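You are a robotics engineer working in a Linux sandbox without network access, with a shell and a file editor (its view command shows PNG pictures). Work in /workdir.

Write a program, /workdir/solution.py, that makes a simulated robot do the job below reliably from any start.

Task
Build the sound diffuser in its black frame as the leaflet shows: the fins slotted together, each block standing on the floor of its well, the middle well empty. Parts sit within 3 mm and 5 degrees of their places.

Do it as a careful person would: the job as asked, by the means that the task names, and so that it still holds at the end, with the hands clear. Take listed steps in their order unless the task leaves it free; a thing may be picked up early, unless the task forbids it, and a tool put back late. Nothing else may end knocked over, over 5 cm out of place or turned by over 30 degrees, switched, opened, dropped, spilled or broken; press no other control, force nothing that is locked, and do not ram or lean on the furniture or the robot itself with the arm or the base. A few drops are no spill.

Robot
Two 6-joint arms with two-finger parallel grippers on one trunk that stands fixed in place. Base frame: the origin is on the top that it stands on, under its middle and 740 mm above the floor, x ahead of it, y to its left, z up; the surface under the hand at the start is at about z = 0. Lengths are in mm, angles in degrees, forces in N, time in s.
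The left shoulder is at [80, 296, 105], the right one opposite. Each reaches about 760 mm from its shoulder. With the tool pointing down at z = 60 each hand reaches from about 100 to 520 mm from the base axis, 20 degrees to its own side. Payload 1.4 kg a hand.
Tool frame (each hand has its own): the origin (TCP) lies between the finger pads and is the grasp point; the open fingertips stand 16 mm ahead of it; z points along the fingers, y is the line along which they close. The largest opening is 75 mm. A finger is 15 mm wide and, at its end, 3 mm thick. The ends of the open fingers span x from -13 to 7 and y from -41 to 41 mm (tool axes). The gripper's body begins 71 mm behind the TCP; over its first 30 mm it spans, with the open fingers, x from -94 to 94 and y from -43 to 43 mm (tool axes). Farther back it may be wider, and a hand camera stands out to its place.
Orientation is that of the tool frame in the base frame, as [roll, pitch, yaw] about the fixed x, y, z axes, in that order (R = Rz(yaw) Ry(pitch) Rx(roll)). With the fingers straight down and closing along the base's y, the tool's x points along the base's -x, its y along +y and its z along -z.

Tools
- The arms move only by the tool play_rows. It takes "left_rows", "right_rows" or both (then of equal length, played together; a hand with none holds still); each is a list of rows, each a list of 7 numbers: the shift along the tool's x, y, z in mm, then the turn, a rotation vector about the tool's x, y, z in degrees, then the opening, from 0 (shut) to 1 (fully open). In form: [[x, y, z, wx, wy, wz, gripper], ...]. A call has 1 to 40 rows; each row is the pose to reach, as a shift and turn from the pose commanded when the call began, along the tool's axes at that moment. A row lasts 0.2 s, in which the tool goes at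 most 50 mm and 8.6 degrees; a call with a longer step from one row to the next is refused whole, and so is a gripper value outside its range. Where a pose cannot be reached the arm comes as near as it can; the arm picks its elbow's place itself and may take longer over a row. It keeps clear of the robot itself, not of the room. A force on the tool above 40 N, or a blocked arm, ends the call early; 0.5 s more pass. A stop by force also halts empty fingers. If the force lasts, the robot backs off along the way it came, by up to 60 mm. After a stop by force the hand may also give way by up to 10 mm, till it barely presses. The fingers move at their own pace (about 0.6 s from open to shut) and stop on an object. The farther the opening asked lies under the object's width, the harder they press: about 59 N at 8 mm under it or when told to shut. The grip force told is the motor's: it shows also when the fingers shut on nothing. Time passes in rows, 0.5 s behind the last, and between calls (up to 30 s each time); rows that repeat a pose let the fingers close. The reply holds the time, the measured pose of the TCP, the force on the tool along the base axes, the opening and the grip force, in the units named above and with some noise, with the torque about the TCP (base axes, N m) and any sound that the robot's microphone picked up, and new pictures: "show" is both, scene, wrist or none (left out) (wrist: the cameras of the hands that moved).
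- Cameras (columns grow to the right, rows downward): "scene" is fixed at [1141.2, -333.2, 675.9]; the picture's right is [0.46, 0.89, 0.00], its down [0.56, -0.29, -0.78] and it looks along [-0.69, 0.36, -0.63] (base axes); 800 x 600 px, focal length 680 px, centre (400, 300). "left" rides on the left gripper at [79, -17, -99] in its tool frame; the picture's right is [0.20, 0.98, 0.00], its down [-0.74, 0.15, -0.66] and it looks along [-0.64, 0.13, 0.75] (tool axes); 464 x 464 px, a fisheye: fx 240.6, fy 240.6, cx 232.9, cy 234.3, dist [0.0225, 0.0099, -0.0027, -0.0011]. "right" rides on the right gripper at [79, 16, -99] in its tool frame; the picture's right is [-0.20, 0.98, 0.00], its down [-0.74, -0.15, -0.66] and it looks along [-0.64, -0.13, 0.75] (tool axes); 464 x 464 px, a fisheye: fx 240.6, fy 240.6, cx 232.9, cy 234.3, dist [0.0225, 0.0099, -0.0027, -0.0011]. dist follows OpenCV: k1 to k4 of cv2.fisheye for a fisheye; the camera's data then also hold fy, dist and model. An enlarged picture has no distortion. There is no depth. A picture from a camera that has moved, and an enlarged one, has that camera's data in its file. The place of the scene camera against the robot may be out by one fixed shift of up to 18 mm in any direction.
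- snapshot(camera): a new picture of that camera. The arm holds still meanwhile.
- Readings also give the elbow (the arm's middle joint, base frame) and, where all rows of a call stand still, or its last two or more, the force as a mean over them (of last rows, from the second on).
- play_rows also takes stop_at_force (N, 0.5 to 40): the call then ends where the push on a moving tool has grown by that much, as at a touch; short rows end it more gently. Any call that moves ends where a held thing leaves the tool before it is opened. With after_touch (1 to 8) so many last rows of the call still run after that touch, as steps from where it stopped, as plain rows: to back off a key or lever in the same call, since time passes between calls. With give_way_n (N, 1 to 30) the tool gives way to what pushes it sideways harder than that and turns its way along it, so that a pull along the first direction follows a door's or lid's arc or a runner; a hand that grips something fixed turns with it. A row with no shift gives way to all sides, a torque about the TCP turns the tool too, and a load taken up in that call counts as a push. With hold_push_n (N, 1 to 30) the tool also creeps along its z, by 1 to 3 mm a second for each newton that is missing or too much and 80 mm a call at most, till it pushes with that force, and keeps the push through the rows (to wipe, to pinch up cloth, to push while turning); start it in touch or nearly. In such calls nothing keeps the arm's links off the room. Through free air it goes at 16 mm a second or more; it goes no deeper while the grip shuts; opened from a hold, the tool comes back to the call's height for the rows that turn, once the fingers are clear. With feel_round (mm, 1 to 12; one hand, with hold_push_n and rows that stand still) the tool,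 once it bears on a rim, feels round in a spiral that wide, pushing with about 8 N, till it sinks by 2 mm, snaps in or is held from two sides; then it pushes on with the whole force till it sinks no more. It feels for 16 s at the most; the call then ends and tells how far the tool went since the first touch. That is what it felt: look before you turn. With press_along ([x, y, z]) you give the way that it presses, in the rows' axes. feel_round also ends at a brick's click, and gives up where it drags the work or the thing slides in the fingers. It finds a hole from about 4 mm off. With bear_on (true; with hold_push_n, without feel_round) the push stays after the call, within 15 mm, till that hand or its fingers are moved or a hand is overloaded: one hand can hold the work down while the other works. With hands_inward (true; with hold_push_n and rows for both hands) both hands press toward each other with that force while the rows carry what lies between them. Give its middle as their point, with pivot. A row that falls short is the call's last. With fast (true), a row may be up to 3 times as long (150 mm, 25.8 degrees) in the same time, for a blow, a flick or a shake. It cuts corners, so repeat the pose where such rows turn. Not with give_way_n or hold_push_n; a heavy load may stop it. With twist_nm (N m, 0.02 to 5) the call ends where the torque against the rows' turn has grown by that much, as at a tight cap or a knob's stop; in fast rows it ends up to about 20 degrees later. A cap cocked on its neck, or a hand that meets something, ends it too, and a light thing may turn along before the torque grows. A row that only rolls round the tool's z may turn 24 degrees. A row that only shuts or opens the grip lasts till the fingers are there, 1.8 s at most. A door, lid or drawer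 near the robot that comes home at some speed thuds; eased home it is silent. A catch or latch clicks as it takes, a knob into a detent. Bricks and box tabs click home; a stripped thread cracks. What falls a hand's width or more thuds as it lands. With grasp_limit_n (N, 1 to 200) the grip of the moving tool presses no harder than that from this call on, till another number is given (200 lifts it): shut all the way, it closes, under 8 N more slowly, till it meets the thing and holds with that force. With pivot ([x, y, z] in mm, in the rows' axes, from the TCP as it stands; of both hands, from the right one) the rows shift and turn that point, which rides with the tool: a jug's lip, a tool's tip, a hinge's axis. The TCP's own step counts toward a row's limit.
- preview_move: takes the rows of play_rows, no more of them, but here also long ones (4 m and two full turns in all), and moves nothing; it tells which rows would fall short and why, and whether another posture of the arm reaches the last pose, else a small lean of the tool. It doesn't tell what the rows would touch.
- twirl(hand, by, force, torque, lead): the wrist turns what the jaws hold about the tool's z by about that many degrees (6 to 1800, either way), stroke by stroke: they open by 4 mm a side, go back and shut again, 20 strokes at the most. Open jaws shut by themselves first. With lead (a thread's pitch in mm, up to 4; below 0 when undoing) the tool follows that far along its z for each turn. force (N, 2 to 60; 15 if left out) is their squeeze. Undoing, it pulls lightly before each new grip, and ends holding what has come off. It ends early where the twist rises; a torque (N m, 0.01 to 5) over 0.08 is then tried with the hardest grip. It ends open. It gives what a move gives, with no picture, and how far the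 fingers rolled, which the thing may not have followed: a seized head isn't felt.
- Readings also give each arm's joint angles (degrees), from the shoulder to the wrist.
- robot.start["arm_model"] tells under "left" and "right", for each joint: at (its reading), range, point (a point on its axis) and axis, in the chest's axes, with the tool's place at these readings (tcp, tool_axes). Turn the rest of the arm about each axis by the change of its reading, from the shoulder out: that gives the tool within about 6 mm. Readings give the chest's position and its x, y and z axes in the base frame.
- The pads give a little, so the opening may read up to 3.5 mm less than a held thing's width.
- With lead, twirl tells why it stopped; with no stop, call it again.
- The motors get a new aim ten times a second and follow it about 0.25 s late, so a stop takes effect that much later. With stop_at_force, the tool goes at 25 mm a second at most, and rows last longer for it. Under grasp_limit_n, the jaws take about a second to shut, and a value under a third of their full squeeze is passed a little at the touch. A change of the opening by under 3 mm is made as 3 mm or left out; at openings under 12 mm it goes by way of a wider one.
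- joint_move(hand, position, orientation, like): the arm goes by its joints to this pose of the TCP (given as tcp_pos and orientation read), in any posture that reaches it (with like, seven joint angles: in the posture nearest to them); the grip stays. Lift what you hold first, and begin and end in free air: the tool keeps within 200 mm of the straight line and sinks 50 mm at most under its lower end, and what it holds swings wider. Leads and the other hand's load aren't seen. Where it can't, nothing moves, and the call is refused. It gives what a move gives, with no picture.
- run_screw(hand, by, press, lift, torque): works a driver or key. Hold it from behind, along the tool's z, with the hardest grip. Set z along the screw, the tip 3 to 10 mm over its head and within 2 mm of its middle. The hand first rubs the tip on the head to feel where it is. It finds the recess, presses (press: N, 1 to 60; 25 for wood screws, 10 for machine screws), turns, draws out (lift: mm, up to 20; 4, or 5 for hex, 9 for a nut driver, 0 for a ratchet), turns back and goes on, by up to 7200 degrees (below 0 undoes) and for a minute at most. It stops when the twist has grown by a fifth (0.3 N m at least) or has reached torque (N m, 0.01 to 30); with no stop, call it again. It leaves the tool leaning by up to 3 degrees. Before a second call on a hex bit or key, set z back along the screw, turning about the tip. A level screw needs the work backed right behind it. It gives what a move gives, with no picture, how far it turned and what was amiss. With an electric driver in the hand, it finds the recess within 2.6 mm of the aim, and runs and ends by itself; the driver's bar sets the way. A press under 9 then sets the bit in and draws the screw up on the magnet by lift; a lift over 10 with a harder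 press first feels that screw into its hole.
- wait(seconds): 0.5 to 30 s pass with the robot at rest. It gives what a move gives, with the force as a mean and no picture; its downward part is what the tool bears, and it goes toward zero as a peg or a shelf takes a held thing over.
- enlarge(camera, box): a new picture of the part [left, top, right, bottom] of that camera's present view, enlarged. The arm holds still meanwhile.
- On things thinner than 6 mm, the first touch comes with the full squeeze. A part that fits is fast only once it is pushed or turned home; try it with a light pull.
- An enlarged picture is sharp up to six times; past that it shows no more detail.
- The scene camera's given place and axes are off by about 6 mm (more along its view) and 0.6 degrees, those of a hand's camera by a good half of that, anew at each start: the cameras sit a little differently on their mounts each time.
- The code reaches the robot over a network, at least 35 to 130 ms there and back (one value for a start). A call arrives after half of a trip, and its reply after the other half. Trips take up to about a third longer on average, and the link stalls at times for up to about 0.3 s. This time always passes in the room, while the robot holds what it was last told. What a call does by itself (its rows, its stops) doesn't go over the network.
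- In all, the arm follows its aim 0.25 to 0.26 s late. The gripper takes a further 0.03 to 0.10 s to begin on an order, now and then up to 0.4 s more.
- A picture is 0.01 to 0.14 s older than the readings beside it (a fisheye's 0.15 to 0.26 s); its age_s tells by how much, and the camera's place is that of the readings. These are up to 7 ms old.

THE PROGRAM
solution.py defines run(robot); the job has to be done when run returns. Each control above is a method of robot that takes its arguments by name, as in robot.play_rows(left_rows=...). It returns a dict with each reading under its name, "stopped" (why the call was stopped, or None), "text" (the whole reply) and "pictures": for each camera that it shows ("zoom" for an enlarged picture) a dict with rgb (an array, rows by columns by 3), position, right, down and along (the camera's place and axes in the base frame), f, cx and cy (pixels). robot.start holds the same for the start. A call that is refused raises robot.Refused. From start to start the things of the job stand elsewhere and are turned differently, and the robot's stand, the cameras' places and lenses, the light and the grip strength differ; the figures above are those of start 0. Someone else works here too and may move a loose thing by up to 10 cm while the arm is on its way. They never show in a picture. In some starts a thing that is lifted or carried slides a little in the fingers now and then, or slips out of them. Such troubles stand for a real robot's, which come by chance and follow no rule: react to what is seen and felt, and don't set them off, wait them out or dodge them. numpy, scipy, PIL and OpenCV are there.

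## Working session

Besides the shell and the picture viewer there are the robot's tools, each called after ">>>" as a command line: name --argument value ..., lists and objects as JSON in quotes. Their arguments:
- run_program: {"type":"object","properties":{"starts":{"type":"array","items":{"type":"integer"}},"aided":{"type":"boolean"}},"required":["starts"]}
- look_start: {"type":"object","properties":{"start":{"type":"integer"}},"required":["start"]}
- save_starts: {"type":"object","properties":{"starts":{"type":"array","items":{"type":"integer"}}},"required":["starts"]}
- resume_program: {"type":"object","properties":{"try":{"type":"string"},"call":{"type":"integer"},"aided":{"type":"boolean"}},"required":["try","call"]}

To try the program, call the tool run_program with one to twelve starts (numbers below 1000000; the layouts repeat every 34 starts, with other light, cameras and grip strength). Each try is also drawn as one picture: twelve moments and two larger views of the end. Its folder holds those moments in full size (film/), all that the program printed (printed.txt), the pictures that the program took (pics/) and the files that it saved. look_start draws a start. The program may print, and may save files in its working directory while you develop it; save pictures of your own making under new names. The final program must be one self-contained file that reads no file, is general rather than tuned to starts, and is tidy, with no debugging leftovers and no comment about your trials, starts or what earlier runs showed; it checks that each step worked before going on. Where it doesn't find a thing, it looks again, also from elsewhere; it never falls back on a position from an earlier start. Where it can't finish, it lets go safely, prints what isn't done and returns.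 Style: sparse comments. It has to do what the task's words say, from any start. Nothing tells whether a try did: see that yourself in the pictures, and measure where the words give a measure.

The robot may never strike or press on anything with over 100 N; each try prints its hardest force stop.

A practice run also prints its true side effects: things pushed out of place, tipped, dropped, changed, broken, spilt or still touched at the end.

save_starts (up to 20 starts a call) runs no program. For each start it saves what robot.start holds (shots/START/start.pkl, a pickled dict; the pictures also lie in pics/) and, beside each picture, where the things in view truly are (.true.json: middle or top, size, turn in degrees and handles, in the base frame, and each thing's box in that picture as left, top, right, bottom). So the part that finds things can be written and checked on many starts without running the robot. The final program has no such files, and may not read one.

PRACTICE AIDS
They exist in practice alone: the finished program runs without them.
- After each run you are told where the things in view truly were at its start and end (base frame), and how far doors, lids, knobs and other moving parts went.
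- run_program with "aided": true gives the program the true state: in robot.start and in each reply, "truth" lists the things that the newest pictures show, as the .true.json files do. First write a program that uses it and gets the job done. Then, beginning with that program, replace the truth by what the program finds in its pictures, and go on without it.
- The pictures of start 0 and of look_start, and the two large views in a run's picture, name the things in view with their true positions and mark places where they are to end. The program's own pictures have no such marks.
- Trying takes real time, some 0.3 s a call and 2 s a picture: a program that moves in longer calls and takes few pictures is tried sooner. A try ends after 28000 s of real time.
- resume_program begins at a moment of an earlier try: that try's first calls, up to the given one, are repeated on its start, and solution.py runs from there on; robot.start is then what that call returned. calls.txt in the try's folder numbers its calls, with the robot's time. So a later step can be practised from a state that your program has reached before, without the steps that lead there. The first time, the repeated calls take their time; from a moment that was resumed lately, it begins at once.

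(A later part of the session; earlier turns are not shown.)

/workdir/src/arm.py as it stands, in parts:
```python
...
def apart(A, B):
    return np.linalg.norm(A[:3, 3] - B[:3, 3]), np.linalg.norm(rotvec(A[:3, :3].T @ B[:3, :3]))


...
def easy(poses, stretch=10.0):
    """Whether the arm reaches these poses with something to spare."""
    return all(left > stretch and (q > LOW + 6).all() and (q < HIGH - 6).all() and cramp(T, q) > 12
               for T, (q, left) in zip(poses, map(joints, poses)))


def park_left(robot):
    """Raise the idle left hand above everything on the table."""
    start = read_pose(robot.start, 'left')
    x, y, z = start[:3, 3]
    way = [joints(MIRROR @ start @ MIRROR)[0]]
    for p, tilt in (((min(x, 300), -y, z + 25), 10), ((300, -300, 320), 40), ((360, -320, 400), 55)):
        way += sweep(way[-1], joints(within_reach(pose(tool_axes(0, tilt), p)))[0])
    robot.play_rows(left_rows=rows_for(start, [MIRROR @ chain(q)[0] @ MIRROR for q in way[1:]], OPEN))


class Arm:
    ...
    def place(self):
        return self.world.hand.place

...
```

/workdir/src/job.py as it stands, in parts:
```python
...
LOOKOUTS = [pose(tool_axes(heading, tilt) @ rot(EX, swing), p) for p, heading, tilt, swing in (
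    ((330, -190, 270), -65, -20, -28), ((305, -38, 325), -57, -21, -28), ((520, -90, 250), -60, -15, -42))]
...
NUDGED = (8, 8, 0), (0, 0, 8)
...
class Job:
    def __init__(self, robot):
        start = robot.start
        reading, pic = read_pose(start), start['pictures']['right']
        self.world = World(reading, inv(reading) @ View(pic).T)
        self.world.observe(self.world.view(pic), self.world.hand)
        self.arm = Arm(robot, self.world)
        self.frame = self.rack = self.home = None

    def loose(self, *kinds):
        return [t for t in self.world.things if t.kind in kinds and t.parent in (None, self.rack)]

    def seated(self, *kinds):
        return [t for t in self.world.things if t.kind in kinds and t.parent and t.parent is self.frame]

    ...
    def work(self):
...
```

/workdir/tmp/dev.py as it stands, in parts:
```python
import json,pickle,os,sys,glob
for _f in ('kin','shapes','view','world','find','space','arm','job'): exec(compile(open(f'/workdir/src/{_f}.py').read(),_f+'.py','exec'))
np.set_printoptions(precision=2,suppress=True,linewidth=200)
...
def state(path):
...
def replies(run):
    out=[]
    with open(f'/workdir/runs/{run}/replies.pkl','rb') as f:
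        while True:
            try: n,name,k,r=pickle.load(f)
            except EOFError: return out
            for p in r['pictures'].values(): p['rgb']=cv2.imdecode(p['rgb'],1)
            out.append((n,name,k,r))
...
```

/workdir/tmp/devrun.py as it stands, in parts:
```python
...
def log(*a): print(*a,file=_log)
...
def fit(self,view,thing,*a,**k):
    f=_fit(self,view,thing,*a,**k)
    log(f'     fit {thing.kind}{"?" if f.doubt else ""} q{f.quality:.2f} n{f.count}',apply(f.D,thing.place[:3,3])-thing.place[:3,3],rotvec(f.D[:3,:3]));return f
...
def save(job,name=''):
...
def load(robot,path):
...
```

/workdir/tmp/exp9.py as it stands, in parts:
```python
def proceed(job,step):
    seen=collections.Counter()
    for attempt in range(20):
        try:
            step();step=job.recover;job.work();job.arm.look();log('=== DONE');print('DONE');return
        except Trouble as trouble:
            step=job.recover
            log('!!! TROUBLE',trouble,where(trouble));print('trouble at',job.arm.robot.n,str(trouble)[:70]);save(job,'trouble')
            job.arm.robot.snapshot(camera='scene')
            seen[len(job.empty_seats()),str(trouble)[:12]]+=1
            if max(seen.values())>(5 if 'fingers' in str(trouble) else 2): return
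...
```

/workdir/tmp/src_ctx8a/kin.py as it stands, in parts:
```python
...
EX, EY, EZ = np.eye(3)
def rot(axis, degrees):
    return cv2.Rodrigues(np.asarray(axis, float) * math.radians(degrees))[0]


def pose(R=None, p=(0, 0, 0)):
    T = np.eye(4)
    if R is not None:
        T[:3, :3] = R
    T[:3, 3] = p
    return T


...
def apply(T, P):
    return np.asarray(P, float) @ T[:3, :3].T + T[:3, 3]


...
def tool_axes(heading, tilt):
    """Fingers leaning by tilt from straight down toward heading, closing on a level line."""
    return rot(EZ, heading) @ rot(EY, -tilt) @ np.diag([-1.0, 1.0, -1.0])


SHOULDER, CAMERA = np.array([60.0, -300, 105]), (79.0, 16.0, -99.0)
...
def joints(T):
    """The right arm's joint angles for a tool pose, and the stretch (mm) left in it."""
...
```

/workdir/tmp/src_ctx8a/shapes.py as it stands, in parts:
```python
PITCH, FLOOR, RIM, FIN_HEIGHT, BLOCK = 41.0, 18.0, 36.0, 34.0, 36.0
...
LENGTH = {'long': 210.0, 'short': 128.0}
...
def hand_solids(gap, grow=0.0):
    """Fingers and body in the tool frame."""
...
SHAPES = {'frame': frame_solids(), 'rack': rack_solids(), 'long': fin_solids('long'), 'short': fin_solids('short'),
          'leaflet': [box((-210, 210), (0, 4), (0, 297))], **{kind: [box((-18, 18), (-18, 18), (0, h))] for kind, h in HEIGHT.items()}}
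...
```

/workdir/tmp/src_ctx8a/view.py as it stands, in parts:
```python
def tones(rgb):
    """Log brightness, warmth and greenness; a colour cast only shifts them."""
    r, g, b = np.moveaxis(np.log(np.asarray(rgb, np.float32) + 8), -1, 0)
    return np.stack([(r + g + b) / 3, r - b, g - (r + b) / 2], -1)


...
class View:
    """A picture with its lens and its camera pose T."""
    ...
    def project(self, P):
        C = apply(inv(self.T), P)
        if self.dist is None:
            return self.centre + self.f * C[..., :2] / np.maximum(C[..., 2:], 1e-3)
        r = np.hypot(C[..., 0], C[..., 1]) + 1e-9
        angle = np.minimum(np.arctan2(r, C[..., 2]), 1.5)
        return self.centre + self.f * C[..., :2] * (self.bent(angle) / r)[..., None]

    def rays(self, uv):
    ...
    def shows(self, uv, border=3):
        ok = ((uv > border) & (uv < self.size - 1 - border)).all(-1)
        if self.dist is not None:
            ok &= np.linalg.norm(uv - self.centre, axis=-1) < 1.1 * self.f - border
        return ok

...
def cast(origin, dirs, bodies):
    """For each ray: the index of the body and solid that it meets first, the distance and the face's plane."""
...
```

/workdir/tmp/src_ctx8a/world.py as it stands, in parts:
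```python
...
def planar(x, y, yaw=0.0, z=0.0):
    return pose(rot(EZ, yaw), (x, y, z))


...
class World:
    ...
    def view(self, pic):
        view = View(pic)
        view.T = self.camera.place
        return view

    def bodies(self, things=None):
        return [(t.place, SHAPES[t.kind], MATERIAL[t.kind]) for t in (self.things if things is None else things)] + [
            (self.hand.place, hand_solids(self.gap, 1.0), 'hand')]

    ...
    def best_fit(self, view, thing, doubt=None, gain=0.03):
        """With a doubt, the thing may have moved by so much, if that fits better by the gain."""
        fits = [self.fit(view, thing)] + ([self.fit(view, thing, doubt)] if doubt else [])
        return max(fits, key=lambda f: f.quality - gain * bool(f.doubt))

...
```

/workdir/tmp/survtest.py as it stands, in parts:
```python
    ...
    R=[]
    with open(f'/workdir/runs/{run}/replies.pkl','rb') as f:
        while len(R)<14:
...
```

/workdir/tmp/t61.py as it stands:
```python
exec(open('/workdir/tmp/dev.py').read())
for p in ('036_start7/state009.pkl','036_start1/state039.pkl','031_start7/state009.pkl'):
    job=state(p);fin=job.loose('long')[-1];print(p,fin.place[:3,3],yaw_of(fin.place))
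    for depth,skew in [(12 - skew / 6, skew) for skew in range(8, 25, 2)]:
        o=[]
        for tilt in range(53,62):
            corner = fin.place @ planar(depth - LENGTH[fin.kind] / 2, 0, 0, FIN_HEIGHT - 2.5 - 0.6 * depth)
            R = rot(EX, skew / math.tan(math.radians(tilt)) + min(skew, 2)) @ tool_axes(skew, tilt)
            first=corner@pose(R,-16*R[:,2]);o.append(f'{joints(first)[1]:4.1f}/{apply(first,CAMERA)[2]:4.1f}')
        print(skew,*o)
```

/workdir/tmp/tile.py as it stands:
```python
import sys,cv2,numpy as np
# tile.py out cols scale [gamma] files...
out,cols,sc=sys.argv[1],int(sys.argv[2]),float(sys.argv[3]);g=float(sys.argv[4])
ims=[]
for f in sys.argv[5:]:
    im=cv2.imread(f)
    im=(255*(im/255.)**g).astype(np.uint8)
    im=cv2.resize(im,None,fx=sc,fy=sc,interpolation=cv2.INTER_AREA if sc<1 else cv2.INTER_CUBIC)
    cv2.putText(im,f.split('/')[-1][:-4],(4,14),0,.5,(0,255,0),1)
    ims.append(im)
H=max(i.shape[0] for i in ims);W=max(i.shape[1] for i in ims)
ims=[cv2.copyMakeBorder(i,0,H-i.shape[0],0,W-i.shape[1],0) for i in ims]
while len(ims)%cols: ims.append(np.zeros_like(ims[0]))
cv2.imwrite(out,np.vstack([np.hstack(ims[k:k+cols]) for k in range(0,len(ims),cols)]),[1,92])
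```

```bash
cd /workdir && cat tmp/ctx.sh; echo; grep -B6 "TROUBLE" runs/037_start1/log.txt | cut -c1-160 | head -24; echo; grep -B14 "TROUBLE stopped" runs/037_start7/log.txt | cut -c1-160; echo; grep -B60 "TROUBLE a fin does" runs/037_start7/log.txt | grep -E "REL|line to|seek" | cut -c1-160; grep -E "draw_fin|fit rack" runs/037_start41/log.txt | cut -c1-150
```

```text
#!/bin/bash
# ctx.sh run [n]: n log lines before each trouble
grep -v "^ *File\|^    [a-z~^]\|^  *[~^]\|^$\|^Trace\|^During" /workdir/runs/$1/log.txt | grep -B${2:-8} "!!!" | cut -c1-170 | sed 's/  */ /g'

#75 t148 play_rows 2  F [ 0.   0.1 -3. ] gap 3.0 59.6 
     line to [ 500.34 -341.45   63.62] miss [-1.74  0.5   0.82] [-0.07 -0.05 -0.1 ]
#76 t155 play_rows 26  F [-6.4  1.5 -1.3] gap 3.0 59.6 
#77 look at [ 556.95 -231.31  110.66]
     fit frame q0.42 n646 [-0.32  3.01  2.39] [0.52 0.29 0.34]
     fit frame? q0.42 n612 [-0.37  2.93  2.26] [0.17 0.38 0.35]
!!! TROUBLE the frame is not where it was fill_grooves:1456 seat_fin:1437 watch:1579 watch:1144 check_frame:1135
--
#98 t196 play_rows 2  F [-1.   0.4 -3.9] gap 3.0 59.3 
     line to [ 497.36 -341.15   63.7 ] miss [-0.93  0.44 -1.28] [0.14 0.11 0.  ]
#99 t202 play_rows 27  F [-2.  -0.5 -1.5] gap 3.0 59.1 
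#100 look at [ 555.41 -233.    109.25]
     fit frame q0.43 n558 [-0.23  2.51  1.86] [0.57 0.24 0.4 ]
     fit frame? q0.43 n551 [-0.33  2.41  1.9 ] [0.34 0.4  0.47]
!!! TROUBLE the frame is not where it was fill_grooves:1456 seat_fin:1437 watch:1579 watch:1144 check_frame:1135
--
#121 t243 play_rows 2  F [ 2.6  0.1 -1.1] gap 3.0 59.3 
     line to [ 500.13 -342.96   63.92] miss [-0.09  0.13 -1.88] [0.09 0.22 0.03]
#122 t249 play_rows 27  F [ 2.1 -0.3  1.1] gap 3.0 58.8 
#123 look at [ 558.1  -231.07  111.97]
     fit frame q0.42 n582 [-0.52  1.4   1.87] [0.24 0.35 0.12]
     fit frame? q0.42 n579 [-0.52  1.39  1.87] [0.23 0.35 0.12]
!!! TROUBLE the frame is not where it was fill_grooves:1456 seat_fin:1437 watch:1579 watch:1144 check_frame:1135

=== draw_fin ('short', array([776.17,   7.76,   5.  ]))
#200 t407 play_rows 21  F [4.7 1.5 1.9] gap 23.8 0.0 
#201 look at [686.82   0.23  64.46]
     fit rack q0.56 n367 [-0.2  -0.42 -0.15] [-0.06 -0.07  0.04]
     fit short q0.44 n38 [-0.22 -0.02  0.16] [-0.01  0.06 -0.01]
#202 t410 play_rows 6  F [-8.8 -3.6 -1.1] gap 23.8 0.0 
     line to [697.37   0.56  43.71] miss [-1.05  3.34  1.72] [-0.05 -0.07  0.29]
#203 t412 play_rows 7  F [0.9 0.8 0.5] gap 23.8 0.1 
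     line to [708.37   0.56  38.71] miss [1.7  1.1  7.46] [ 0.19 -0.65  0.23]
#204 t413 play_rows 4  F [6.7 2.6 0.5] gap 23.8 0.0 
#205 t415 play_rows 4  F [1.7 0.9 1.4] gap 23.8 0.1 
     crept miss [ 0.9   0.29 -0.78] [-0.25  0.    0.25] stretch 6.7
#206 t416 play_rows 1  F [-0.9 -0.4  2. ] gap 5.6 52.7 
#207 t418 play_rows 21  F [-5.3 -3.  -1.4] gap 0.0 40.9 stopped in row 7 (right hand): the held thing left the tool; the commanded pose is now the measured one
!!! TROUBLE stopped in row 7 (right hand): the held thing left the tool; the commanded pose is now the measured one draw_fin:1393 line:1540 line:916 run:899 pla

   REL near [-0.15 -2.37 16.35] far [-0.86 -2.79 29.8 ] roll -0.71
     line to [ 557.41 -230.1    42.66] miss [ 1.34  2.31 25.7 ] [ 1.96 -1.17 -0.08]
   REL near [ 0.11 -2.6  15.4 ] far [ 0.02 -3.13 20.14] roll -0.98
     line to [ 556.92 -229.1   105.72] miss [-0.38 -0.33 -2.66] [-0.19  0.19 -0.17]
   REL near [ 1.32  1.89 45.26] far [ 0.68  1.98 58.05] roll 0.17
     line to [ 558.22 -227.04   69.7 ] miss [ 1.1  -0.74 16.28] [ 0.3  -1.38 -0.49]
   REL near [ 3.47 -2.18 28.74] far [ 2.66 -3.13 43.07] roll -1.39
     line to [ 558.55 -224.51   42.56] miss [ 1.94  0.91 41.26] [ 3.07 -2.57 -0.66]
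   REL near [ 5.36 -2.95 29.98] far [ 5.08 -4.9  38.22] roll -2.3
     line to [ 557.58 -228.82  105.75] miss [-0.57 -0.15 -0.98] [ 0.04  0.34 -0.25]
   REL near [ 1.8   2.01 46.54] far [ 1.14  1.83 59.53] roll 0.32
     line to [ 557.62 -234.3    69.78] miss [0.59 0.31 3.18] [ 0.2  -0.79 -0.23]
   REL near [-5.08 -0.35 18.71] far [-5.25 -0.92 25.46] roll -0.78
     line to [ 558.18 -232.     42.29] miss [-0.67  0.89 25.32] [ 1.72 -0.99 -0.49]
   REL near [-6.19  0.15 18.39] far [-6.2  -1.37 18.28] roll -0.76
     line to [ 558.43 -227.7   103.99] miss [-0.05 -0.88 -1.02] [-0.19  0.32 -0.09]
     fit rack q0.49 n103 [-1.72 -2.04  1.87] [-0.78 -0.43  0.27]
     fit rack q0.41 n287 [-0.31 -1.94  2.61] [-0.66  0.2  -0.18]
     fit rack q0.46 n320 [ 1.14 -1.08 -0.99] [ 0.02 -0.03  0.46]
=== draw_fin ('long', array([774.85,  47.82,   5.  ]))
     fit rack q0.46 n340 [ 2.84 -1.68  0.44] [-0.02 -0.21  0.26]
=== draw_fin ('long', array([776.4,  84.5,   5. ]))
     fit rack q0.46 n322 [ 1.03  0.13 -0.55] [ 0.08 -0.07  0.24]
=== draw_fin ('short', array([ 777.12, -105.51,    5.  ]))
     fit rack q0.49 n371 [ 0.13 -1.36 -0.46] [-0.16 -0.34  0.23]
     fit rack q0.45 n173 [-4.78 -2.15  2.76] [-0.37 -0.4  -0.21]
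     fit rack q0.56 n103 [-2.63  0.25  2.26] [-0.02 -0.51  0.04]
     fit rack q0.52 n194 [ 0.9  -0.88 -0.64] [-0.12 -0.01  0.02]
     fit rack q0.44 n173 [-3.99 -1.96  2.53] [-0.36 -0.44 -0.09]
     fit rack q0.56 n103 [-2.55  0.99  2.05] [-0.06 -0.48  0.16]
     fit rack q0.52 n203 [ 1.05 -0.74 -0.99] [-0.05 -0.04  0.05]
```

```bash
cd /workdir && grep -B90 "TROUBLE a fin does" runs/037_start7/log.txt | grep -vE "fit frame\?|play_rows" | cut -c1-150 | head -40; ls runs/037_start7/v09* runs/037_start7/v10*; python tmp/tile.py tmp/a.png 2 0.8 0.8 runs/037_start1/v077.jpg runs/037_start1/v073.jpg $(ls runs/037_start7/v09[5-9]* | head -2)
```

```text
     line to [ 556.85 -229.86   70.05] miss [ 0.72 -0.44  8.26] [ 0.07 -0.97 -0.13]
#90 look at [ 557.57 -230.29   78.21]
     fit frame q0.52 n559 [-0.39  1.01  0.03] [0.09 0.11 0.12]
     fit short q0.48 n58 [ 0.   -0.13 -0.02] [-0.08  0.   -0.04]
     fit short? q0.48 n59 [-0.04 -0.21 -0.01] [-0.11 -0.01 -0.03]
   REL near [ 0.41 -1.56 20.39] far [-0.33 -1.97 34.07] roll -0.99
     line to [ 557.36 -227.     42.91] miss [ 1.13  0.25 25.68] [ 1.36 -1.31 -0.19]
#92 look at [ 558.49 -226.75   68.56]
     fit frame q0.53 n581 [-0.78  1.08 -0.68] [-0.01  0.16  0.21]
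     fit short q0.41 n56 [0.28 0.48 0.25] [-0.26 -0.11  0.18]
     fit short? q0.50 n56 [-0.15 -0.98  0.15] [-1.76  0.32 -0.02]
   REL near [ 0.56 -2.35 15.93] far [ 0.51 -2.75 19.48] roll -1.23
     line to [ 556.68 -228.9   105.91] miss [ 0.32 -0.41 -1.85] [-0.34  0.08 -0.36]
#94 look at [ 557.11 -229.31  103.96]
     fit frame q0.55 n728 [ 1.5  -1.34  0.92] [-0.11  0.03 -0.25]
     fit short q0.31 n61 [-0.02 -0.08  0.14] [-0.09 -0.03  0.11]
     fit short? q0.41 n63 [-0.07 -0.71 -0.15] [-1.79  0.3   0.04]
   REL near [ 1.97  1.22 45.85] far [ 1.33  0.97 58.68] roll -0.01
     line to [ 557.16 -231.96   69.84] miss [ 1.85 -0.32  4.26] [ 0.03 -0.63 -0.14]
#96 look at [ 559.01 -232.28   74.1 ]
     fit frame q0.53 n537 [-0.48 -0.75  0.32] [0.04 0.05 0.16]
     fit short q0.42 n58 [0.2  0.3  0.16] [-0.39 -0.05  0.07]
     fit short? q0.46 n58 [-0.17 -1.05 -0.19] [-1.76  0.34 -0.09]
   REL near [-0.15 -2.37 16.35] far [-0.86 -2.79 29.8 ] roll -0.71
     line to [ 557.41 -230.1    42.66] miss [ 1.34  2.31 25.7 ] [ 1.96 -1.17 -0.08]
#98 look at [ 558.86 -227.78   68.37]
     fit frame q0.53 n579 [-1.31  1.36 -0.73] [-0.    0.13  0.2 ]
     fit short q0.40 n55 [0.14 0.02 0.17] [-0.24 -0.16  0.04]
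     fit short? q0.48 n58 [-0.31 -1.6  -0.29] [-2.42  0.48 -0.18]
   REL near [ 0.11 -2.6  15.4 ] far [ 0.02 -3.13 20.14] roll -0.98
     line to [ 556.92 -229.1   105.72] miss [-0.38 -0.33 -2.66] [-0.19  0.19 -0.17]
#100 look at [ 556.54 -229.43  103.16]
     fit frame q0.53 n758 [ 1.6  -0.46  0.83] [ 0.01 -0.   -0.26]
     fit short q0.34 n61 [-0.02 -0.11  0.06] [-0.1   0.02  0.05]
     fit short? q0.41 n62 [-0.23 -1.23 -0.4 ] [-2.33  0.45 -0.03]
   REL near [ 1.32  1.89 45.26] far [ 0.68  1.98 58.05] roll 0.17
     line to [ 558.22 -227.04   69.7 ] miss [ 1.1  -0.74 16.28] [ 0.3  -1.38 -0.49]
#102 look at [ 559.44 -227.77   85.99]
     fit frame q0.51 n574 [-0.52  0.53 -0.52] [0.09 0.08 0.08]
     fit short q0.35 n54 [ 0.01 -0.04  0.04] [-0.17  0.03  0.03]
runs/037_start7/v090.jpg
runs/037_start7/v092.jpg
runs/037_start7/v094.jpg
runs/037_start7/v096.jpg
runs/037_start7/v098.jpg
runs/037_start7/v100.jpg
runs/037_start7/v102.jpg
runs/037_start7/v104.jpg
runs/037_start7/v106.jpg
runs/037_start7/v108.jpg[ WARN:0@0.052] global loadsave.cpp:275 findDecoder imread_('runs/037_start1/v073.jpg'): can't open/read file: check file path/integrity
Traceback (most recent call last):
  File "/workdir/tmp/tile.py", line 7, in <module>
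    im=(255*(im/255.)**g).astype(np.uint8)
             ~~^~~~~
TypeError: unsupported operand type(s) for /: 'NoneType' and 'float'
```

View /workdir/tmp/a.png

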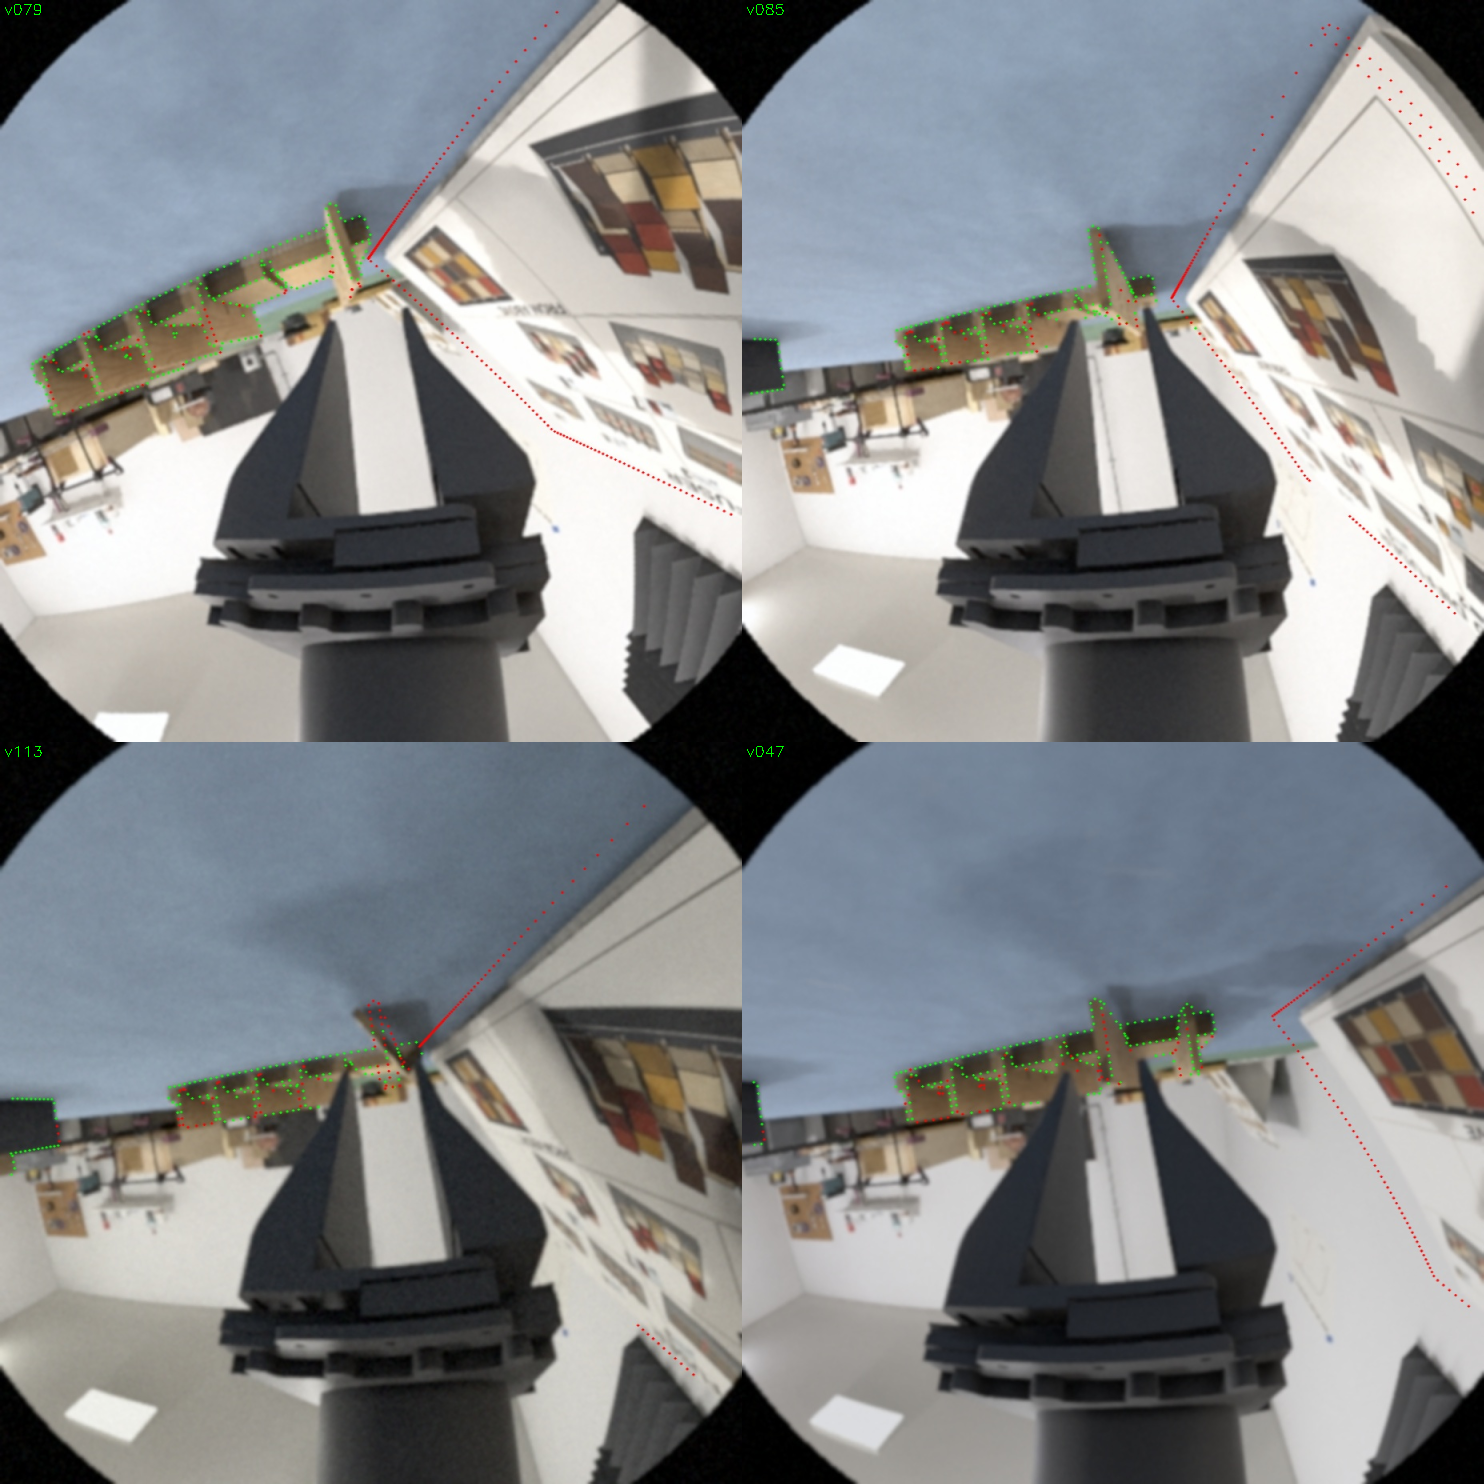

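```bash
cd /workdir && rm -f tmp/a.png; python tmp/tile.py tmp/a.png 2 0.7 0.8 runs/037_start1/v077.jpg runs/037_start7/v090.jpg && echo ok; for r in 031 035 036 037; do for f in runs/${r}_start*/log.txt; do echo -n "$(basename $(dirname $f)) "; grep "fit frame q" $f | awk '{print substr($3,2)}' | sort -n | awk '{a[NR]=$1} END {printf "%s %s %s med %s n %d | ", a[1],a[2],a[3],a[int(NR/2)],NR}'; done; echo; done
```

```text
ok
031_start0 0.47 0.49 0.49 med 0.59 n 76 | 031_start1 0.37 0.38 0.47 med 0.54 n 33 | 031_start2 0.45 0.46 0.49 med 0.56 n 32 | 031_start3 0.08 0.10 0.51 med 0.59 n 88 | 031_start4 0.41 0.41 0.44 med 0.58 n 70 | 031_start5 0.43 0.44 0.45 med 0.53 n 81 | 031_start6 0.49 0.51 0.52 med 0.58 n 73 | 031_start7 0.56 0.57 0.57 med 0.62 n 15 | 
035_start1 0.04 0.07 0.43 med 0.54 n 26 | 035_start2 0.52 0.55 0.55 med 0.58 n 15 | 035_start5 0.45 0.47 0.47 med 0.52 n 30 | 035_start7 0.50 0.53 0.54 med 0.59 n 46 | 
036_start1 0.47 0.48 0.51 med 0.55 n 14 | 036_start2 0.51 0.51 0.52 med 0.55 n 28 | 036_start5 0.44 0.45 0.46 med 0.52 n 30 | 036_start7 0.57 0.57 0.58 med 0.60 n 8 | 
037_start1 0.42 0.42 0.43 med 0.56 n 24 | 037_start103 0.51 0.53 0.54 med 0.58 n 29 | 037_start41 0.47 0.50 0.53 med 0.60 n 26 | 037_start7 0.47 0.47 0.48 med 0.57 n 49 | 
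```

View /workdir/tmp/a.png

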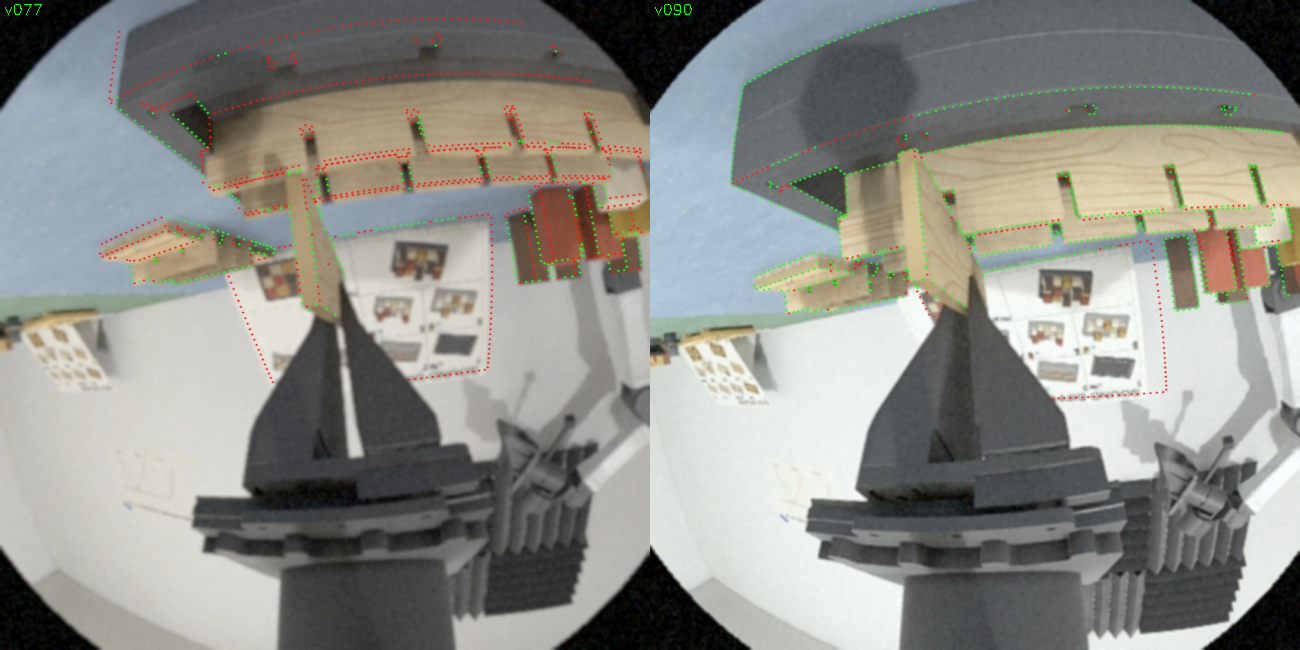

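```bash
cd /workdir && cat > tmp/replay.py <<'EOF'
"""replay(run, srcdir): feeds recorded replies through the code; set hooks on the returned namespace first"""
import sys,os,pickle,cv2,numpy as np
def code(src='/workdir/src'):
    g={}
    for f in ('kin','shapes','view','world','find','space','arm','job'): exec(compile(open(f'{src}/{f}.py').read(),f+'.py','exec'),g)
    return g
class End(Exception): pass
class Robot:
    Refused=type('Refused',(Exception,),{})
    def __init__(s,run):
        s.R=[]
        with open(f'/workdir/runs/{run}/replies.pkl','rb') as f:
            while True:
                try: n,name,k,r=pickle.load(f)
                except EOFError: break
                if name=='snapshot': continue
                for p in r['pictures'].values(): p['rgb']=cv2.imdecode(p['rgb'],1)
                s.R.append((n,name,k,r))
        s.start=s.R[0][3];s.i=0
    def __getattr__(s,name):
        def call(**k):
            s.i+=1
            if s.i>=len(s.R): raise End
            s.n,nm,kk,r=s.R[s.i]
            if nm!=name or ('show' in k)!=('show' in kk): print('diverged at',s.n);raise End
            return r
        return call
def replay(g,run):
    r=Robot(run);job=g['Job'](r);g['park_left'](r);step=job.survey
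    try:
        while True:
            try: step();step=job.recover;job.work();break
            except g['Trouble']: step=job.recover
    except End: pass
    return job
EOF
cat > tmp/t62.py <<'EOF'
exec(open('/workdir/tmp/replay.py').read())
g=code('/workdir/tmp/src_ctx8a');globals().update({k:v for k,v in g.items() if not k.startswith('__')})
rng=np.random.default_rng(1);out=[]
def colour(job,view,T):
    """share of wrong pixels: black outside, table inside"""
    w,h=view.size//6
    uv=(np.stack(np.meshgrid(np.arange(w),np.arange(h)),-1).reshape(-1,2)+.5)*6-.5
    old=job.frame.T;job.frame.T=T;B=job.world.bodies();job.frame.T=old
    d=view.rays(uv);hit=cast(view.T[:3,3],d,B)[0][:,0]
    k=job.world.things.index(job.frame);ok=view.shows(uv)
    t=tones(view.rgb)[np.int32(uv[:,1]),np.int32(uv[:,0])]
    return hit,k,ok,t,d
sees=Job.sees_frame
def hook(self,view):
    ok=sees(self,view);w=self.world
    if ok and rng.random()<.5:
        P,T=w.P.copy(),self.frame.T
        f=w.fit(view,self.frame);res=[]
        for i in range(4):
            a=rng.uniform(0,6.28) if i else 0;r=rng.uniform(30,100)*rng.choice([-1,1])
            self.frame.T=T@planar(r*np.cos(a),r*np.sin(a)+rng.normal()*3)
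            b=w.best_fit(view,self.frame,NUDGED);jump=bool(b.doubt) and apart(b.D@self.frame.place,self.frame.place)[0]>12
            res.append(0 if jump else b.quality)
        self.frame.T=T;w.P=P;view.T=w.camera.place
        out.append((len(self.seated(*SHAPES)),f.quality,*res))
    return ok
Job.sees_frame=hook
replay(g,sys.argv[1]);out=np.array(out);np.save(f'/tmp/ff_{sys.argv[1]}.npy',out)
print(sys.argv[1],len(out),'true',np.sort(out[:,1])[:4].round(2),'along',np.sort(out[:,2])[::-1][:8].round(2),'any',np.sort(out[:,3:].ravel())[::-1][:6].round(2))
EOF
(timeout 560 python tmp/t62.py 031_start5 & timeout 560 python tmp/t62.py 031_start6; wait); grep -B3 -A3 "fit frame q0.3[78]" runs/031_start1/log.txt | cut -c1-130
```

```text
031_start6 43 true [0.52 0.53 0.54 0.54] along [0.56 0.51 0.4  0.39 0.37 0.35 0.32 0.31] any [0.52 0.46 0.4  0.39 0.31 0.31]
031_start5 46 true [0.45 0.45 0.45 0.47] along [0.45 0.41 0.38 0.38 0.36 0.35 0.34 0.32] any [0.48 0.44 0.44 0.37 0.3  0.23]
#193 t334 play_rows 7  F [-0.9 -2.4 -2.6] gap 24.1 0.1 
#194 look at [305.63 -38.51 325.75]
     fit hand q0.42 n82 [-0.08  0.07  0.41] [-0.04  0.15 -0.04]
     fit frame q0.38 n141 [-0.03 -0.03 -1.13] [0.09 0.05 0.1 ]
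     fit frame? q0.39 n143 [2.   0.67 0.86] [0.11 0.09 0.38]
     fit frame? q0.13 n185 [21.81 -7.62 -0.8 ] [ 0.02 -0.06 -5.52]
     fit frame? q0.13 n159 [ 37.9  -17.07   2.08] [-0.07 -0.2  -1.16]
--
#205 t361 play_rows 7  F [-3.5 -3.5 -6.7] gap 36.0 0.0 
#206 look at [305.22 -38.27 323.45]
     fit hand q0.43 n83 [-0.05 -0.01 -0.19] [ 0.01 -0.25  0.11]
     fit frame q0.37 n212 [ 0.19 -0.17 -0.53] [0.09 0.1  0.21]
     fit frame? q0.38 n211 [1.91 1.34 2.89] [ 0.16 -0.16  0.71]
     fit frame? q0.28 n196 [ 6.01  4.17 -0.48] [-0.04  0.11 -5.31]
     fit frame? q0.15 n189 [ 15.58 -21.81   1.05] [-0.11  0.03  1.06]
```

```bash
cd /workdir && sed -i "s#for p in (.*):#for p in ('037_start41/state104.pkl','037_start41/state124.pkl'):#; s#job.loose('long')#job.loose('short')#" tmp/t61.py && python tmp/t61.py; for r in 031 035 036 037; do for f in runs/${r}_start*/log.txt; do awk '/=== fill_grooves/{if(n)printf "%d ",n; n=0;on=1} /=== fill_well/{on=0} /REL near/{if(on)n++} END{printf "%d | ",n}' $f; done; echo; done
```

```text
037_start41/state104.pkl [776.75   8.47   5.  ] 0.35907885036681875
8 -24.4/35.7 -21.2/33.3 -18.0/30.9 -14.8/28.5 -11.7/26.1 -8.7/23.7 -5.7/21.3 -2.7/18.9  0.2/16.5
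10 -20.2/34.9 -17.0/32.6 -13.9/30.2 -10.8/27.8 -7.8/25.5 -4.8/23.1 -1.9/20.7  1.0/18.3  3.9/16.0
12 -16.1/34.0 -13.0/31.6 -10.0/29.3 -7.0/27.0 -4.1/24.7 -1.2/22.3  1.7/20.0  4.5/17.7  7.2/15.3
14 -12.2/32.7 -9.3/30.5 -6.4/28.2 -3.5/25.9 -0.6/23.6  2.2/21.4  5.0/19.1  7.7/16.8 10.4/14.5
16 -8.6/31.2 -5.8/29.0 -2.9/26.8 -0.1/24.6  2.6/22.4  5.4/20.2  8.0/18.0 10.7/15.7 13.3/13.5
18 -5.2/29.5 -2.5/27.4  0.3/25.3  3.0/23.1  5.6/21.0  8.3/18.8 10.9/16.7 13.4/14.5 16.0/12.3
20 -2.1/27.6  0.6/25.5  3.2/23.5  5.8/21.4  8.4/19.4 10.9/17.3 13.4/15.2 15.9/13.1 18.4/11.0
22  0.8/25.4  3.4/23.5  5.9/21.5  8.4/19.5 10.9/17.5 13.3/15.5 15.8/13.5 18.1/11.5 20.5/ 9.4
24  3.5/23.0  5.9/21.2  8.4/19.3 10.8/17.4 13.1/15.5 15.5/13.6 17.8/11.7 20.1/ 9.7 22.4/ 7.8
037_start41/state124.pkl [777.27   7.99   5.  ] 0.2944879307493004
8 -24.7/35.7 -21.5/33.3 -18.3/30.9 -15.1/28.5 -12.0/26.1 -9.0/23.7 -5.9/21.3 -3.0/18.9 -0.1/16.5
10 -20.4/34.9 -17.3/32.6 -14.2/30.2 -11.1/27.8 -8.1/25.5 -5.1/23.1 -2.2/20.7  0.7/18.3  3.6/16.0
12 -16.4/34.0 -13.3/31.6 -10.3/29.3 -7.3/27.0 -4.4/24.7 -1.5/22.3  1.4/20.0  4.2/17.7  7.0/15.3
14 -12.5/32.7 -9.6/30.5 -6.7/28.2 -3.8/25.9 -0.9/23.6  1.9/21.4  4.7/19.1  7.4/16.8 10.1/14.5
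16 -8.9/31.2 -6.0/29.0 -3.2/26.8 -0.4/24.6  2.3/22.4  5.1/20.2  7.8/18.0 10.4/15.7 13.0/13.5
18 -5.5/29.5 -2.8/27.4 -0.0/25.3  2.7/23.1  5.3/21.0  8.0/18.8 10.6/16.7 13.2/14.5 15.7/12.3
20 -2.3/27.6  0.3/25.5  2.9/23.5  5.5/21.4  8.1/19.4 10.7/17.3 13.2/15.2 15.6/13.1 18.1/11.0
22  0.6/25.4  3.1/23.5  5.6/21.5  8.1/19.5 10.6/17.5 13.1/15.5 15.5/13.5 17.9/11.5 20.2/ 9.4
24  3.2/23.0  5.7/21.2  8.1/19.3 10.5/17.4 12.9/15.5 15.2/13.6 17.5/11.7 19.8/ 9.7 22.1/ 7.8
3 3 3 6 3 3 | 3 3 3 6 3 0 | 3 3 3 3 3 0 | 3 3 3 3 3 3 | 3 3 3 3 6 3 | 6 3 3 3 3 3 | 3 3 3 3 3 3 | 3 0 | 
3 0 | 6 0 | 3 3 3 3 3 3 | 3 3 6 3 3 0 | 
3 0 | 3 3 3 3 3 3 | 3 3 3 3 3 3 | 0 | 
3 3 0 | 3 3 3 3 3 3 | 3 3 6 0 | 3 3 12 6 3 6 0 | 
```

```bash
cd /workdir && cat > tmp/t63.py <<'EOF'
exec(open('/workdir/tmp/dev.py').read())
for p,kind in (('037_start41/state104.pkl','short'),('036_start7/state009.pkl','long')):
    job=state(p);fin=job.loose(kind)[-1];print(p,fin.place[:3,3])
    for down in (8,6):
      for psi in (8,12,16,20,24):
        o=[]
        for a in (-45,-30,-15,0,15,30,40):
            best=(-99,0)
            for tilt in np.arange(50,75,.5):
                corner = fin.place @ planar(9 - LENGTH[fin.kind] / 2, 0, 0, FIN_HEIGHT - down)
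                R = rot(rot(EY,a)@EZ,psi) @ tool_axes(0, tilt)
                first=corner@pose(R,-16*R[:,2])
                if apply(first,CAMERA)[2]>20.5: best=max(best,(joints(first)[1],tilt))
            o.append(f'{best[0]:5.1f}/{best[1]:.0f}')
        print('down',down,'psi',psi,*o)
R = rot(EX, 16 / math.tan(math.radians(57)) + 2) @ tool_axes(16, 57);print(R[:,1],np.degrees(np.arccos(R[1,1])),R[:,0])
print(rot(rot(EY,30)@EZ,20)@EY)
EOF
python tmp/t63.py
```

```text
037_start41/state104.pkl [776.75   8.47   5.  ]
down 8 psi 8 -22.8/59 -17.6/60 -14.5/60 -11.9/60  -9.9/60  -6.8/60  -6.2/60
down 8 psi 12 -20.8/60 -16.2/60 -12.0/60  -8.5/60  -5.6/60  -3.3/60  -0.7/60
down 8 psi 16 -20.7/60 -15.1/60 -10.2/60  -6.0/60  -2.3/60   0.7/60   2.3/60
down 8 psi 20 -18.8/60 -12.6/60  -7.3/60  -4.4/60  -0.1/60   3.7/60   5.9/60
down 8 psi 24 -17.0/60 -10.4/60  -6.9/60  -3.8/60  -0.8/59   4.0/59   7.0/59
down 6 psi 8 -19.6/60 -16.2/60 -11.5/60  -8.9/60  -6.9/60  -5.5/60  -5.0/60
down 6 psi 12 -19.4/60 -13.0/60  -8.9/60  -5.4/60  -2.6/60  -0.4/60   0.6/60
down 6 psi 16 -17.4/60 -11.9/60  -7.1/60  -2.9/60   0.7/60   3.7/60   5.2/60
down 6 psi 20 -17.3/60  -9.3/61  -5.9/60  -1.3/60   1.2/60   5.0/60   8.8/60
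down 6 psi 24 -15.5/61  -7.2/62  -3.7/61  -0.7/60   2.3/60   5.3/60   9.9/60
036_start7/state009.pkl [771.44  85.53   5.  ]
down 8 psi 8 -29.5/59 -23.2/60 -19.2/60 -15.8/60 -13.1/60  -9.7/60  -9.1/60
down 8 psi 12 -27.4/60 -21.1/60 -15.5/60 -10.7/60  -6.9/60  -4.1/60  -1.5/60
down 8 psi 16 -27.2/60 -19.4/60 -12.5/60  -6.6/60  -1.7/60   2.0/60   3.7/60
down 8 psi 20 -25.1/60 -16.2/60  -8.5/60  -3.5/60   2.4/60   7.1/60   9.4/60
down 8 psi 24 -23.1/60 -13.4/60  -6.8/60  -1.2/60   3.7/59   9.5/59  12.7/59
down 6 psi 8 -26.4/60 -21.9/60 -16.2/60 -12.8/60 -10.2/60  -8.5/60  -7.9/60
down 6 psi 12 -26.0/60 -18.0/60 -12.5/60  -7.7/60  -4.0/60  -1.3/60  -0.3/60
down 6 psi 16 -23.9/60 -16.2/60  -9.4/60  -3.6/60   1.2/60   4.8/60   6.4/60
down 6 psi 20 -23.6/60 -12.9/61  -7.1/60  -0.4/60   3.7/60   8.3/60  12.1/60
down 6 psi 24 -21.6/61 -10.1/62  -3.6/61   1.9/60   6.7/60  10.8/60  15.4/60
[-0.28  0.94  0.21] 20.137057412398736 [-0.52  0.03 -0.85]
[-0.3   0.94  0.17]
```

```bash
cd /workdir && cat > tmp/t64.py <<'EOF'
import re,glob,sys
for f in sorted(sum([glob.glob(f'runs/{r}_start*/log.txt') for r in sys.argv[1:]],[])):
    R=[]
    for l in open(f):
        if l.startswith('=== fill_'): R=[];kind=l.split()[2]
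        if 'REL near' in l:
            R.append([float(x) for x in re.findall(r'-?\d+\.\d*',l)])
            if len(R)%3==0 and max(R[-1][2],R[-1][5])>=4:
                print(f[5:-8],kind,*['|'+' '.join(f'{v:5.1f}' for v in r[:3]+r[4:6]) for r in R[-2:]])
EOF
python tmp/t64.py 027 030 031 035 036 037
```

```text
Traceback (most recent call last):
  File "/workdir/tmp/t64.py", line 9, in <module>
    print(f[5:-8],kind,*['|'+' '.join(f'{v:5.1f}' for v in r[:3]+r[4:6]) for r in R[-2:]])
                  ^^^^
NameError: name 'kind' is not defined
```

```bash
cd /workdir && sed -i "s/^    R=\[\]$/    R=[];kind='?'/; s/l.split()\[2\]/l.split()[2] if len(l.split())>2 else '?'/" tmp/t64.py && python tmp/t64.py 027 030 031 035 036 037
```

```text
030_start1 ? |  3.5   0.9  30.2   0.9  40.3 |  3.2   0.1   8.9   0.7  21.2
030_start1 ? |  2.9  -0.9  33.8   0.2  44.0 |  0.5   0.0   7.5  -0.6  16.9
030_start3 ? |  3.6   1.9  32.3   2.2  43.1 |  2.1   0.1   6.7   0.8  19.0
030_start3 ? |  1.3   1.1  32.7   2.4  42.5 |  2.5   0.1   6.3  -0.5  17.9
030_start3 ? | -2.0  -1.3  51.5  -2.0  64.8 |  0.5  -1.0  14.8  -1.1  28.2
030_start3 ? | -0.4  -0.1  51.0  -1.1  64.3 |  1.2  -0.1  11.9   0.4  25.3
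030_start3 ? | -2.6   2.3  51.6   1.7  64.0 |  1.6   0.1  12.9   0.7  26.1
030_start3 ? | -1.9   4.1  50.8   3.5  63.6 |  1.6   0.1  12.9   0.4  26.3
030_start7 ? |  3.5   0.9  30.8   2.4  41.4 |  2.0   0.6   7.0   1.4  18.0
030_start7 ? |  2.0   0.8  34.5   0.9  45.0 |  2.1   0.6   9.5   0.4  21.1
031_start0 short |  0.9  -1.1  20.4  -0.9  34.0 | -0.4  -1.6  17.8  -1.2  17.8
031_start1 short |  0.5  -1.3  20.3  -1.0  34.0 | -1.1  -1.5  17.8  -1.7  19.0
031_start4 short |  0.0  -1.4  18.5  -1.8  31.6 | -0.5  -1.8  18.5  -1.9  19.0
031_start5 long |  4.0   2.4   6.7   2.7  18.4 |  3.6   3.3   5.6   3.2  14.5
035_start2 long |  2.1   2.5  15.1   3.7  27.1 |  1.2   2.6  15.7   2.4  20.6
035_start7 short |  0.1  -1.3  19.5  -1.7  32.7 | -0.9  -2.6  17.8  -4.1  17.4
037_start41 short |  2.0  -2.0  29.3  -1.6  43.8 |  4.0  -3.1  30.6  -4.8  37.9
037_start7 short |  0.4  -1.6  20.4  -2.0  34.1 |  0.6  -2.4  15.9  -2.8  19.5
037_start7 short | -0.1  -2.4  16.4  -2.8  29.8 |  0.1  -2.6  15.4  -3.1  20.1
037_start7 short |  3.5  -2.2  28.7  -3.1  43.1 |  5.4  -3.0  30.0  -4.9  38.2
037_start7 short | -5.1  -0.3  18.7  -0.9  25.5 | -6.2   0.1  18.4  -1.4  18.3
037_start7 short |  2.5  -1.5  29.2  -1.8  43.9 |  3.9  -2.7  33.1  -5.3  34.6
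037_start7 short |  0.3  -1.3  18.4  -1.1  31.8 | -0.5  -1.6  17.7  -0.9  18.0
```

```bash
cd /workdir && cat > tmp/t65.py <<'EOF'
exec(open('/workdir/tmp/dev.py').read())
job=state('031_start5/state009.pkl');w=job.world;pic=replies('031_start5')[0][3]['pictures']['right'];v=View(pic)
G=np.array([(x,y,0) for y in range(260,-401,-30) for x in range(60,800,30)],float)
C=np.array([(a,b,c) for a in(-20,20) for b in(-20,20) for c in (0,50)])
def vis(T,gap=24):
    v.T=T@w.camera.T;P=(G[:,None]+C).reshape(-1,3);d=P-v.T[:3,3];r=np.linalg.norm(d,axis=1);d/=r[:,None]
    ok=v.shows(v.project(P),6)&(cast(v.T[:3,3],d,[(T,hand_solids(gap,1),'hand')])[0][:,0]<0)&(r<520)
    return ok.reshape(len(G),-1).all(1)
V=[vis(T) for T in LOOKOUTS];n=sum(V)
rad=np.hypot(G[:,0]-60,G[:,1]+300);want=(rad>130)&(rad<660)
def show(n):
    for row,g,k in zip(n.reshape(-1,25),G.reshape(-1,25,3),want.reshape(-1,25)): print(f'{g[0,1]:5.0f}',''.join(str(a) if a else '_' if b else ' ' for a,b in zip(row,k)))
show(n)
cands=[]
for x,y,z,h,t,s in itertools.product((240,300,360,440,520),(-380,-300,-220,-140,-60,20),(250,300),range(-90,91,30),(-25,-10,10),(-40,-20,0,20,40)):
    T=pose(tool_axes(h,t)@rot(EX,s),(x,y,z))
    if easy([T],15) and abs(joints(T)[0][5])<100: cands.append(((x,y,z,h,t,s),vis(T)))
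print(len(cands))
for k in range(2):
    c,vv=max(cands,key=lambda c:(c[1]*want*np.array([1,.35,.05,0,0,0])[n]).sum());n=n+vv;print(c,joints(pose(tool_axes(*c[3:5])@rot(EX,c[5]),c[:3])))
show(n)
EOF
python tmp/t65.py
```

```text
  260 ____________             
  230 ______111_____           
  200 ___11111111____   111    
  170 __11111111111___111111   
  140 _1111111111111111111111  
  110 111111111111231111111111 
   80 111111112222333111111111 
   50 1111122222223332111111111
   20 1111222222233333211111111
  -10 1111222222232222221111111
  -40 1112222221122222221111111
  -70 112222222112222222111  1 
 -100 1122222221122222221__    
 -130 1122222211122222211___   
 -160 1122222211122322111___   
 -190  122222111_12111111___   
 -220   2222211_11111_111___   
 -250   1122111_1111___11___   
 -280   111111__11__________   
 -310  1111111__11__________   
 -340  111111___1___________   
 -370  11111____1___________   
 -400  111__________________   
419
(440, -300, 300, -90, -10, -40) (array([-13.48,  -2.87,  81.46,  63.19,  73.79,  85.82]), 87.45509958454869)
(240, 20, 250, -30, -25, -20) (array([41.83, 11.05, 73.99, 81.67, 61.05, 79.76]), 69.63563856799561)
  260 _111111111111            
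  230 _1111122211111           
  200 111222222221111   111    
  170 1122222222222111111111   
  140 12222222222222221111111  
  110 222222222222342211111111 
   80 222222222222444221111111 
   50 2222233222223332111111111
   20 2222332222233333211111111
  -10 2222332222232222221111111
  -40 2223332221122222221111111
  -70 223333222112222222111  1 
 -100 223333222112233333211    
 -130 223333321113333332211_   
 -160 2233333211233433222111   
 -190  233333111123222222111   
 -220  133332111222221222111   
 -250  122331111222211122111   
 -280   22221111221111111111   
 -310  112221211221111111111   
 -340  11111211121111111111_   
 -370  11112111121111__1111_   
 -400  1111111111111____11__   
```

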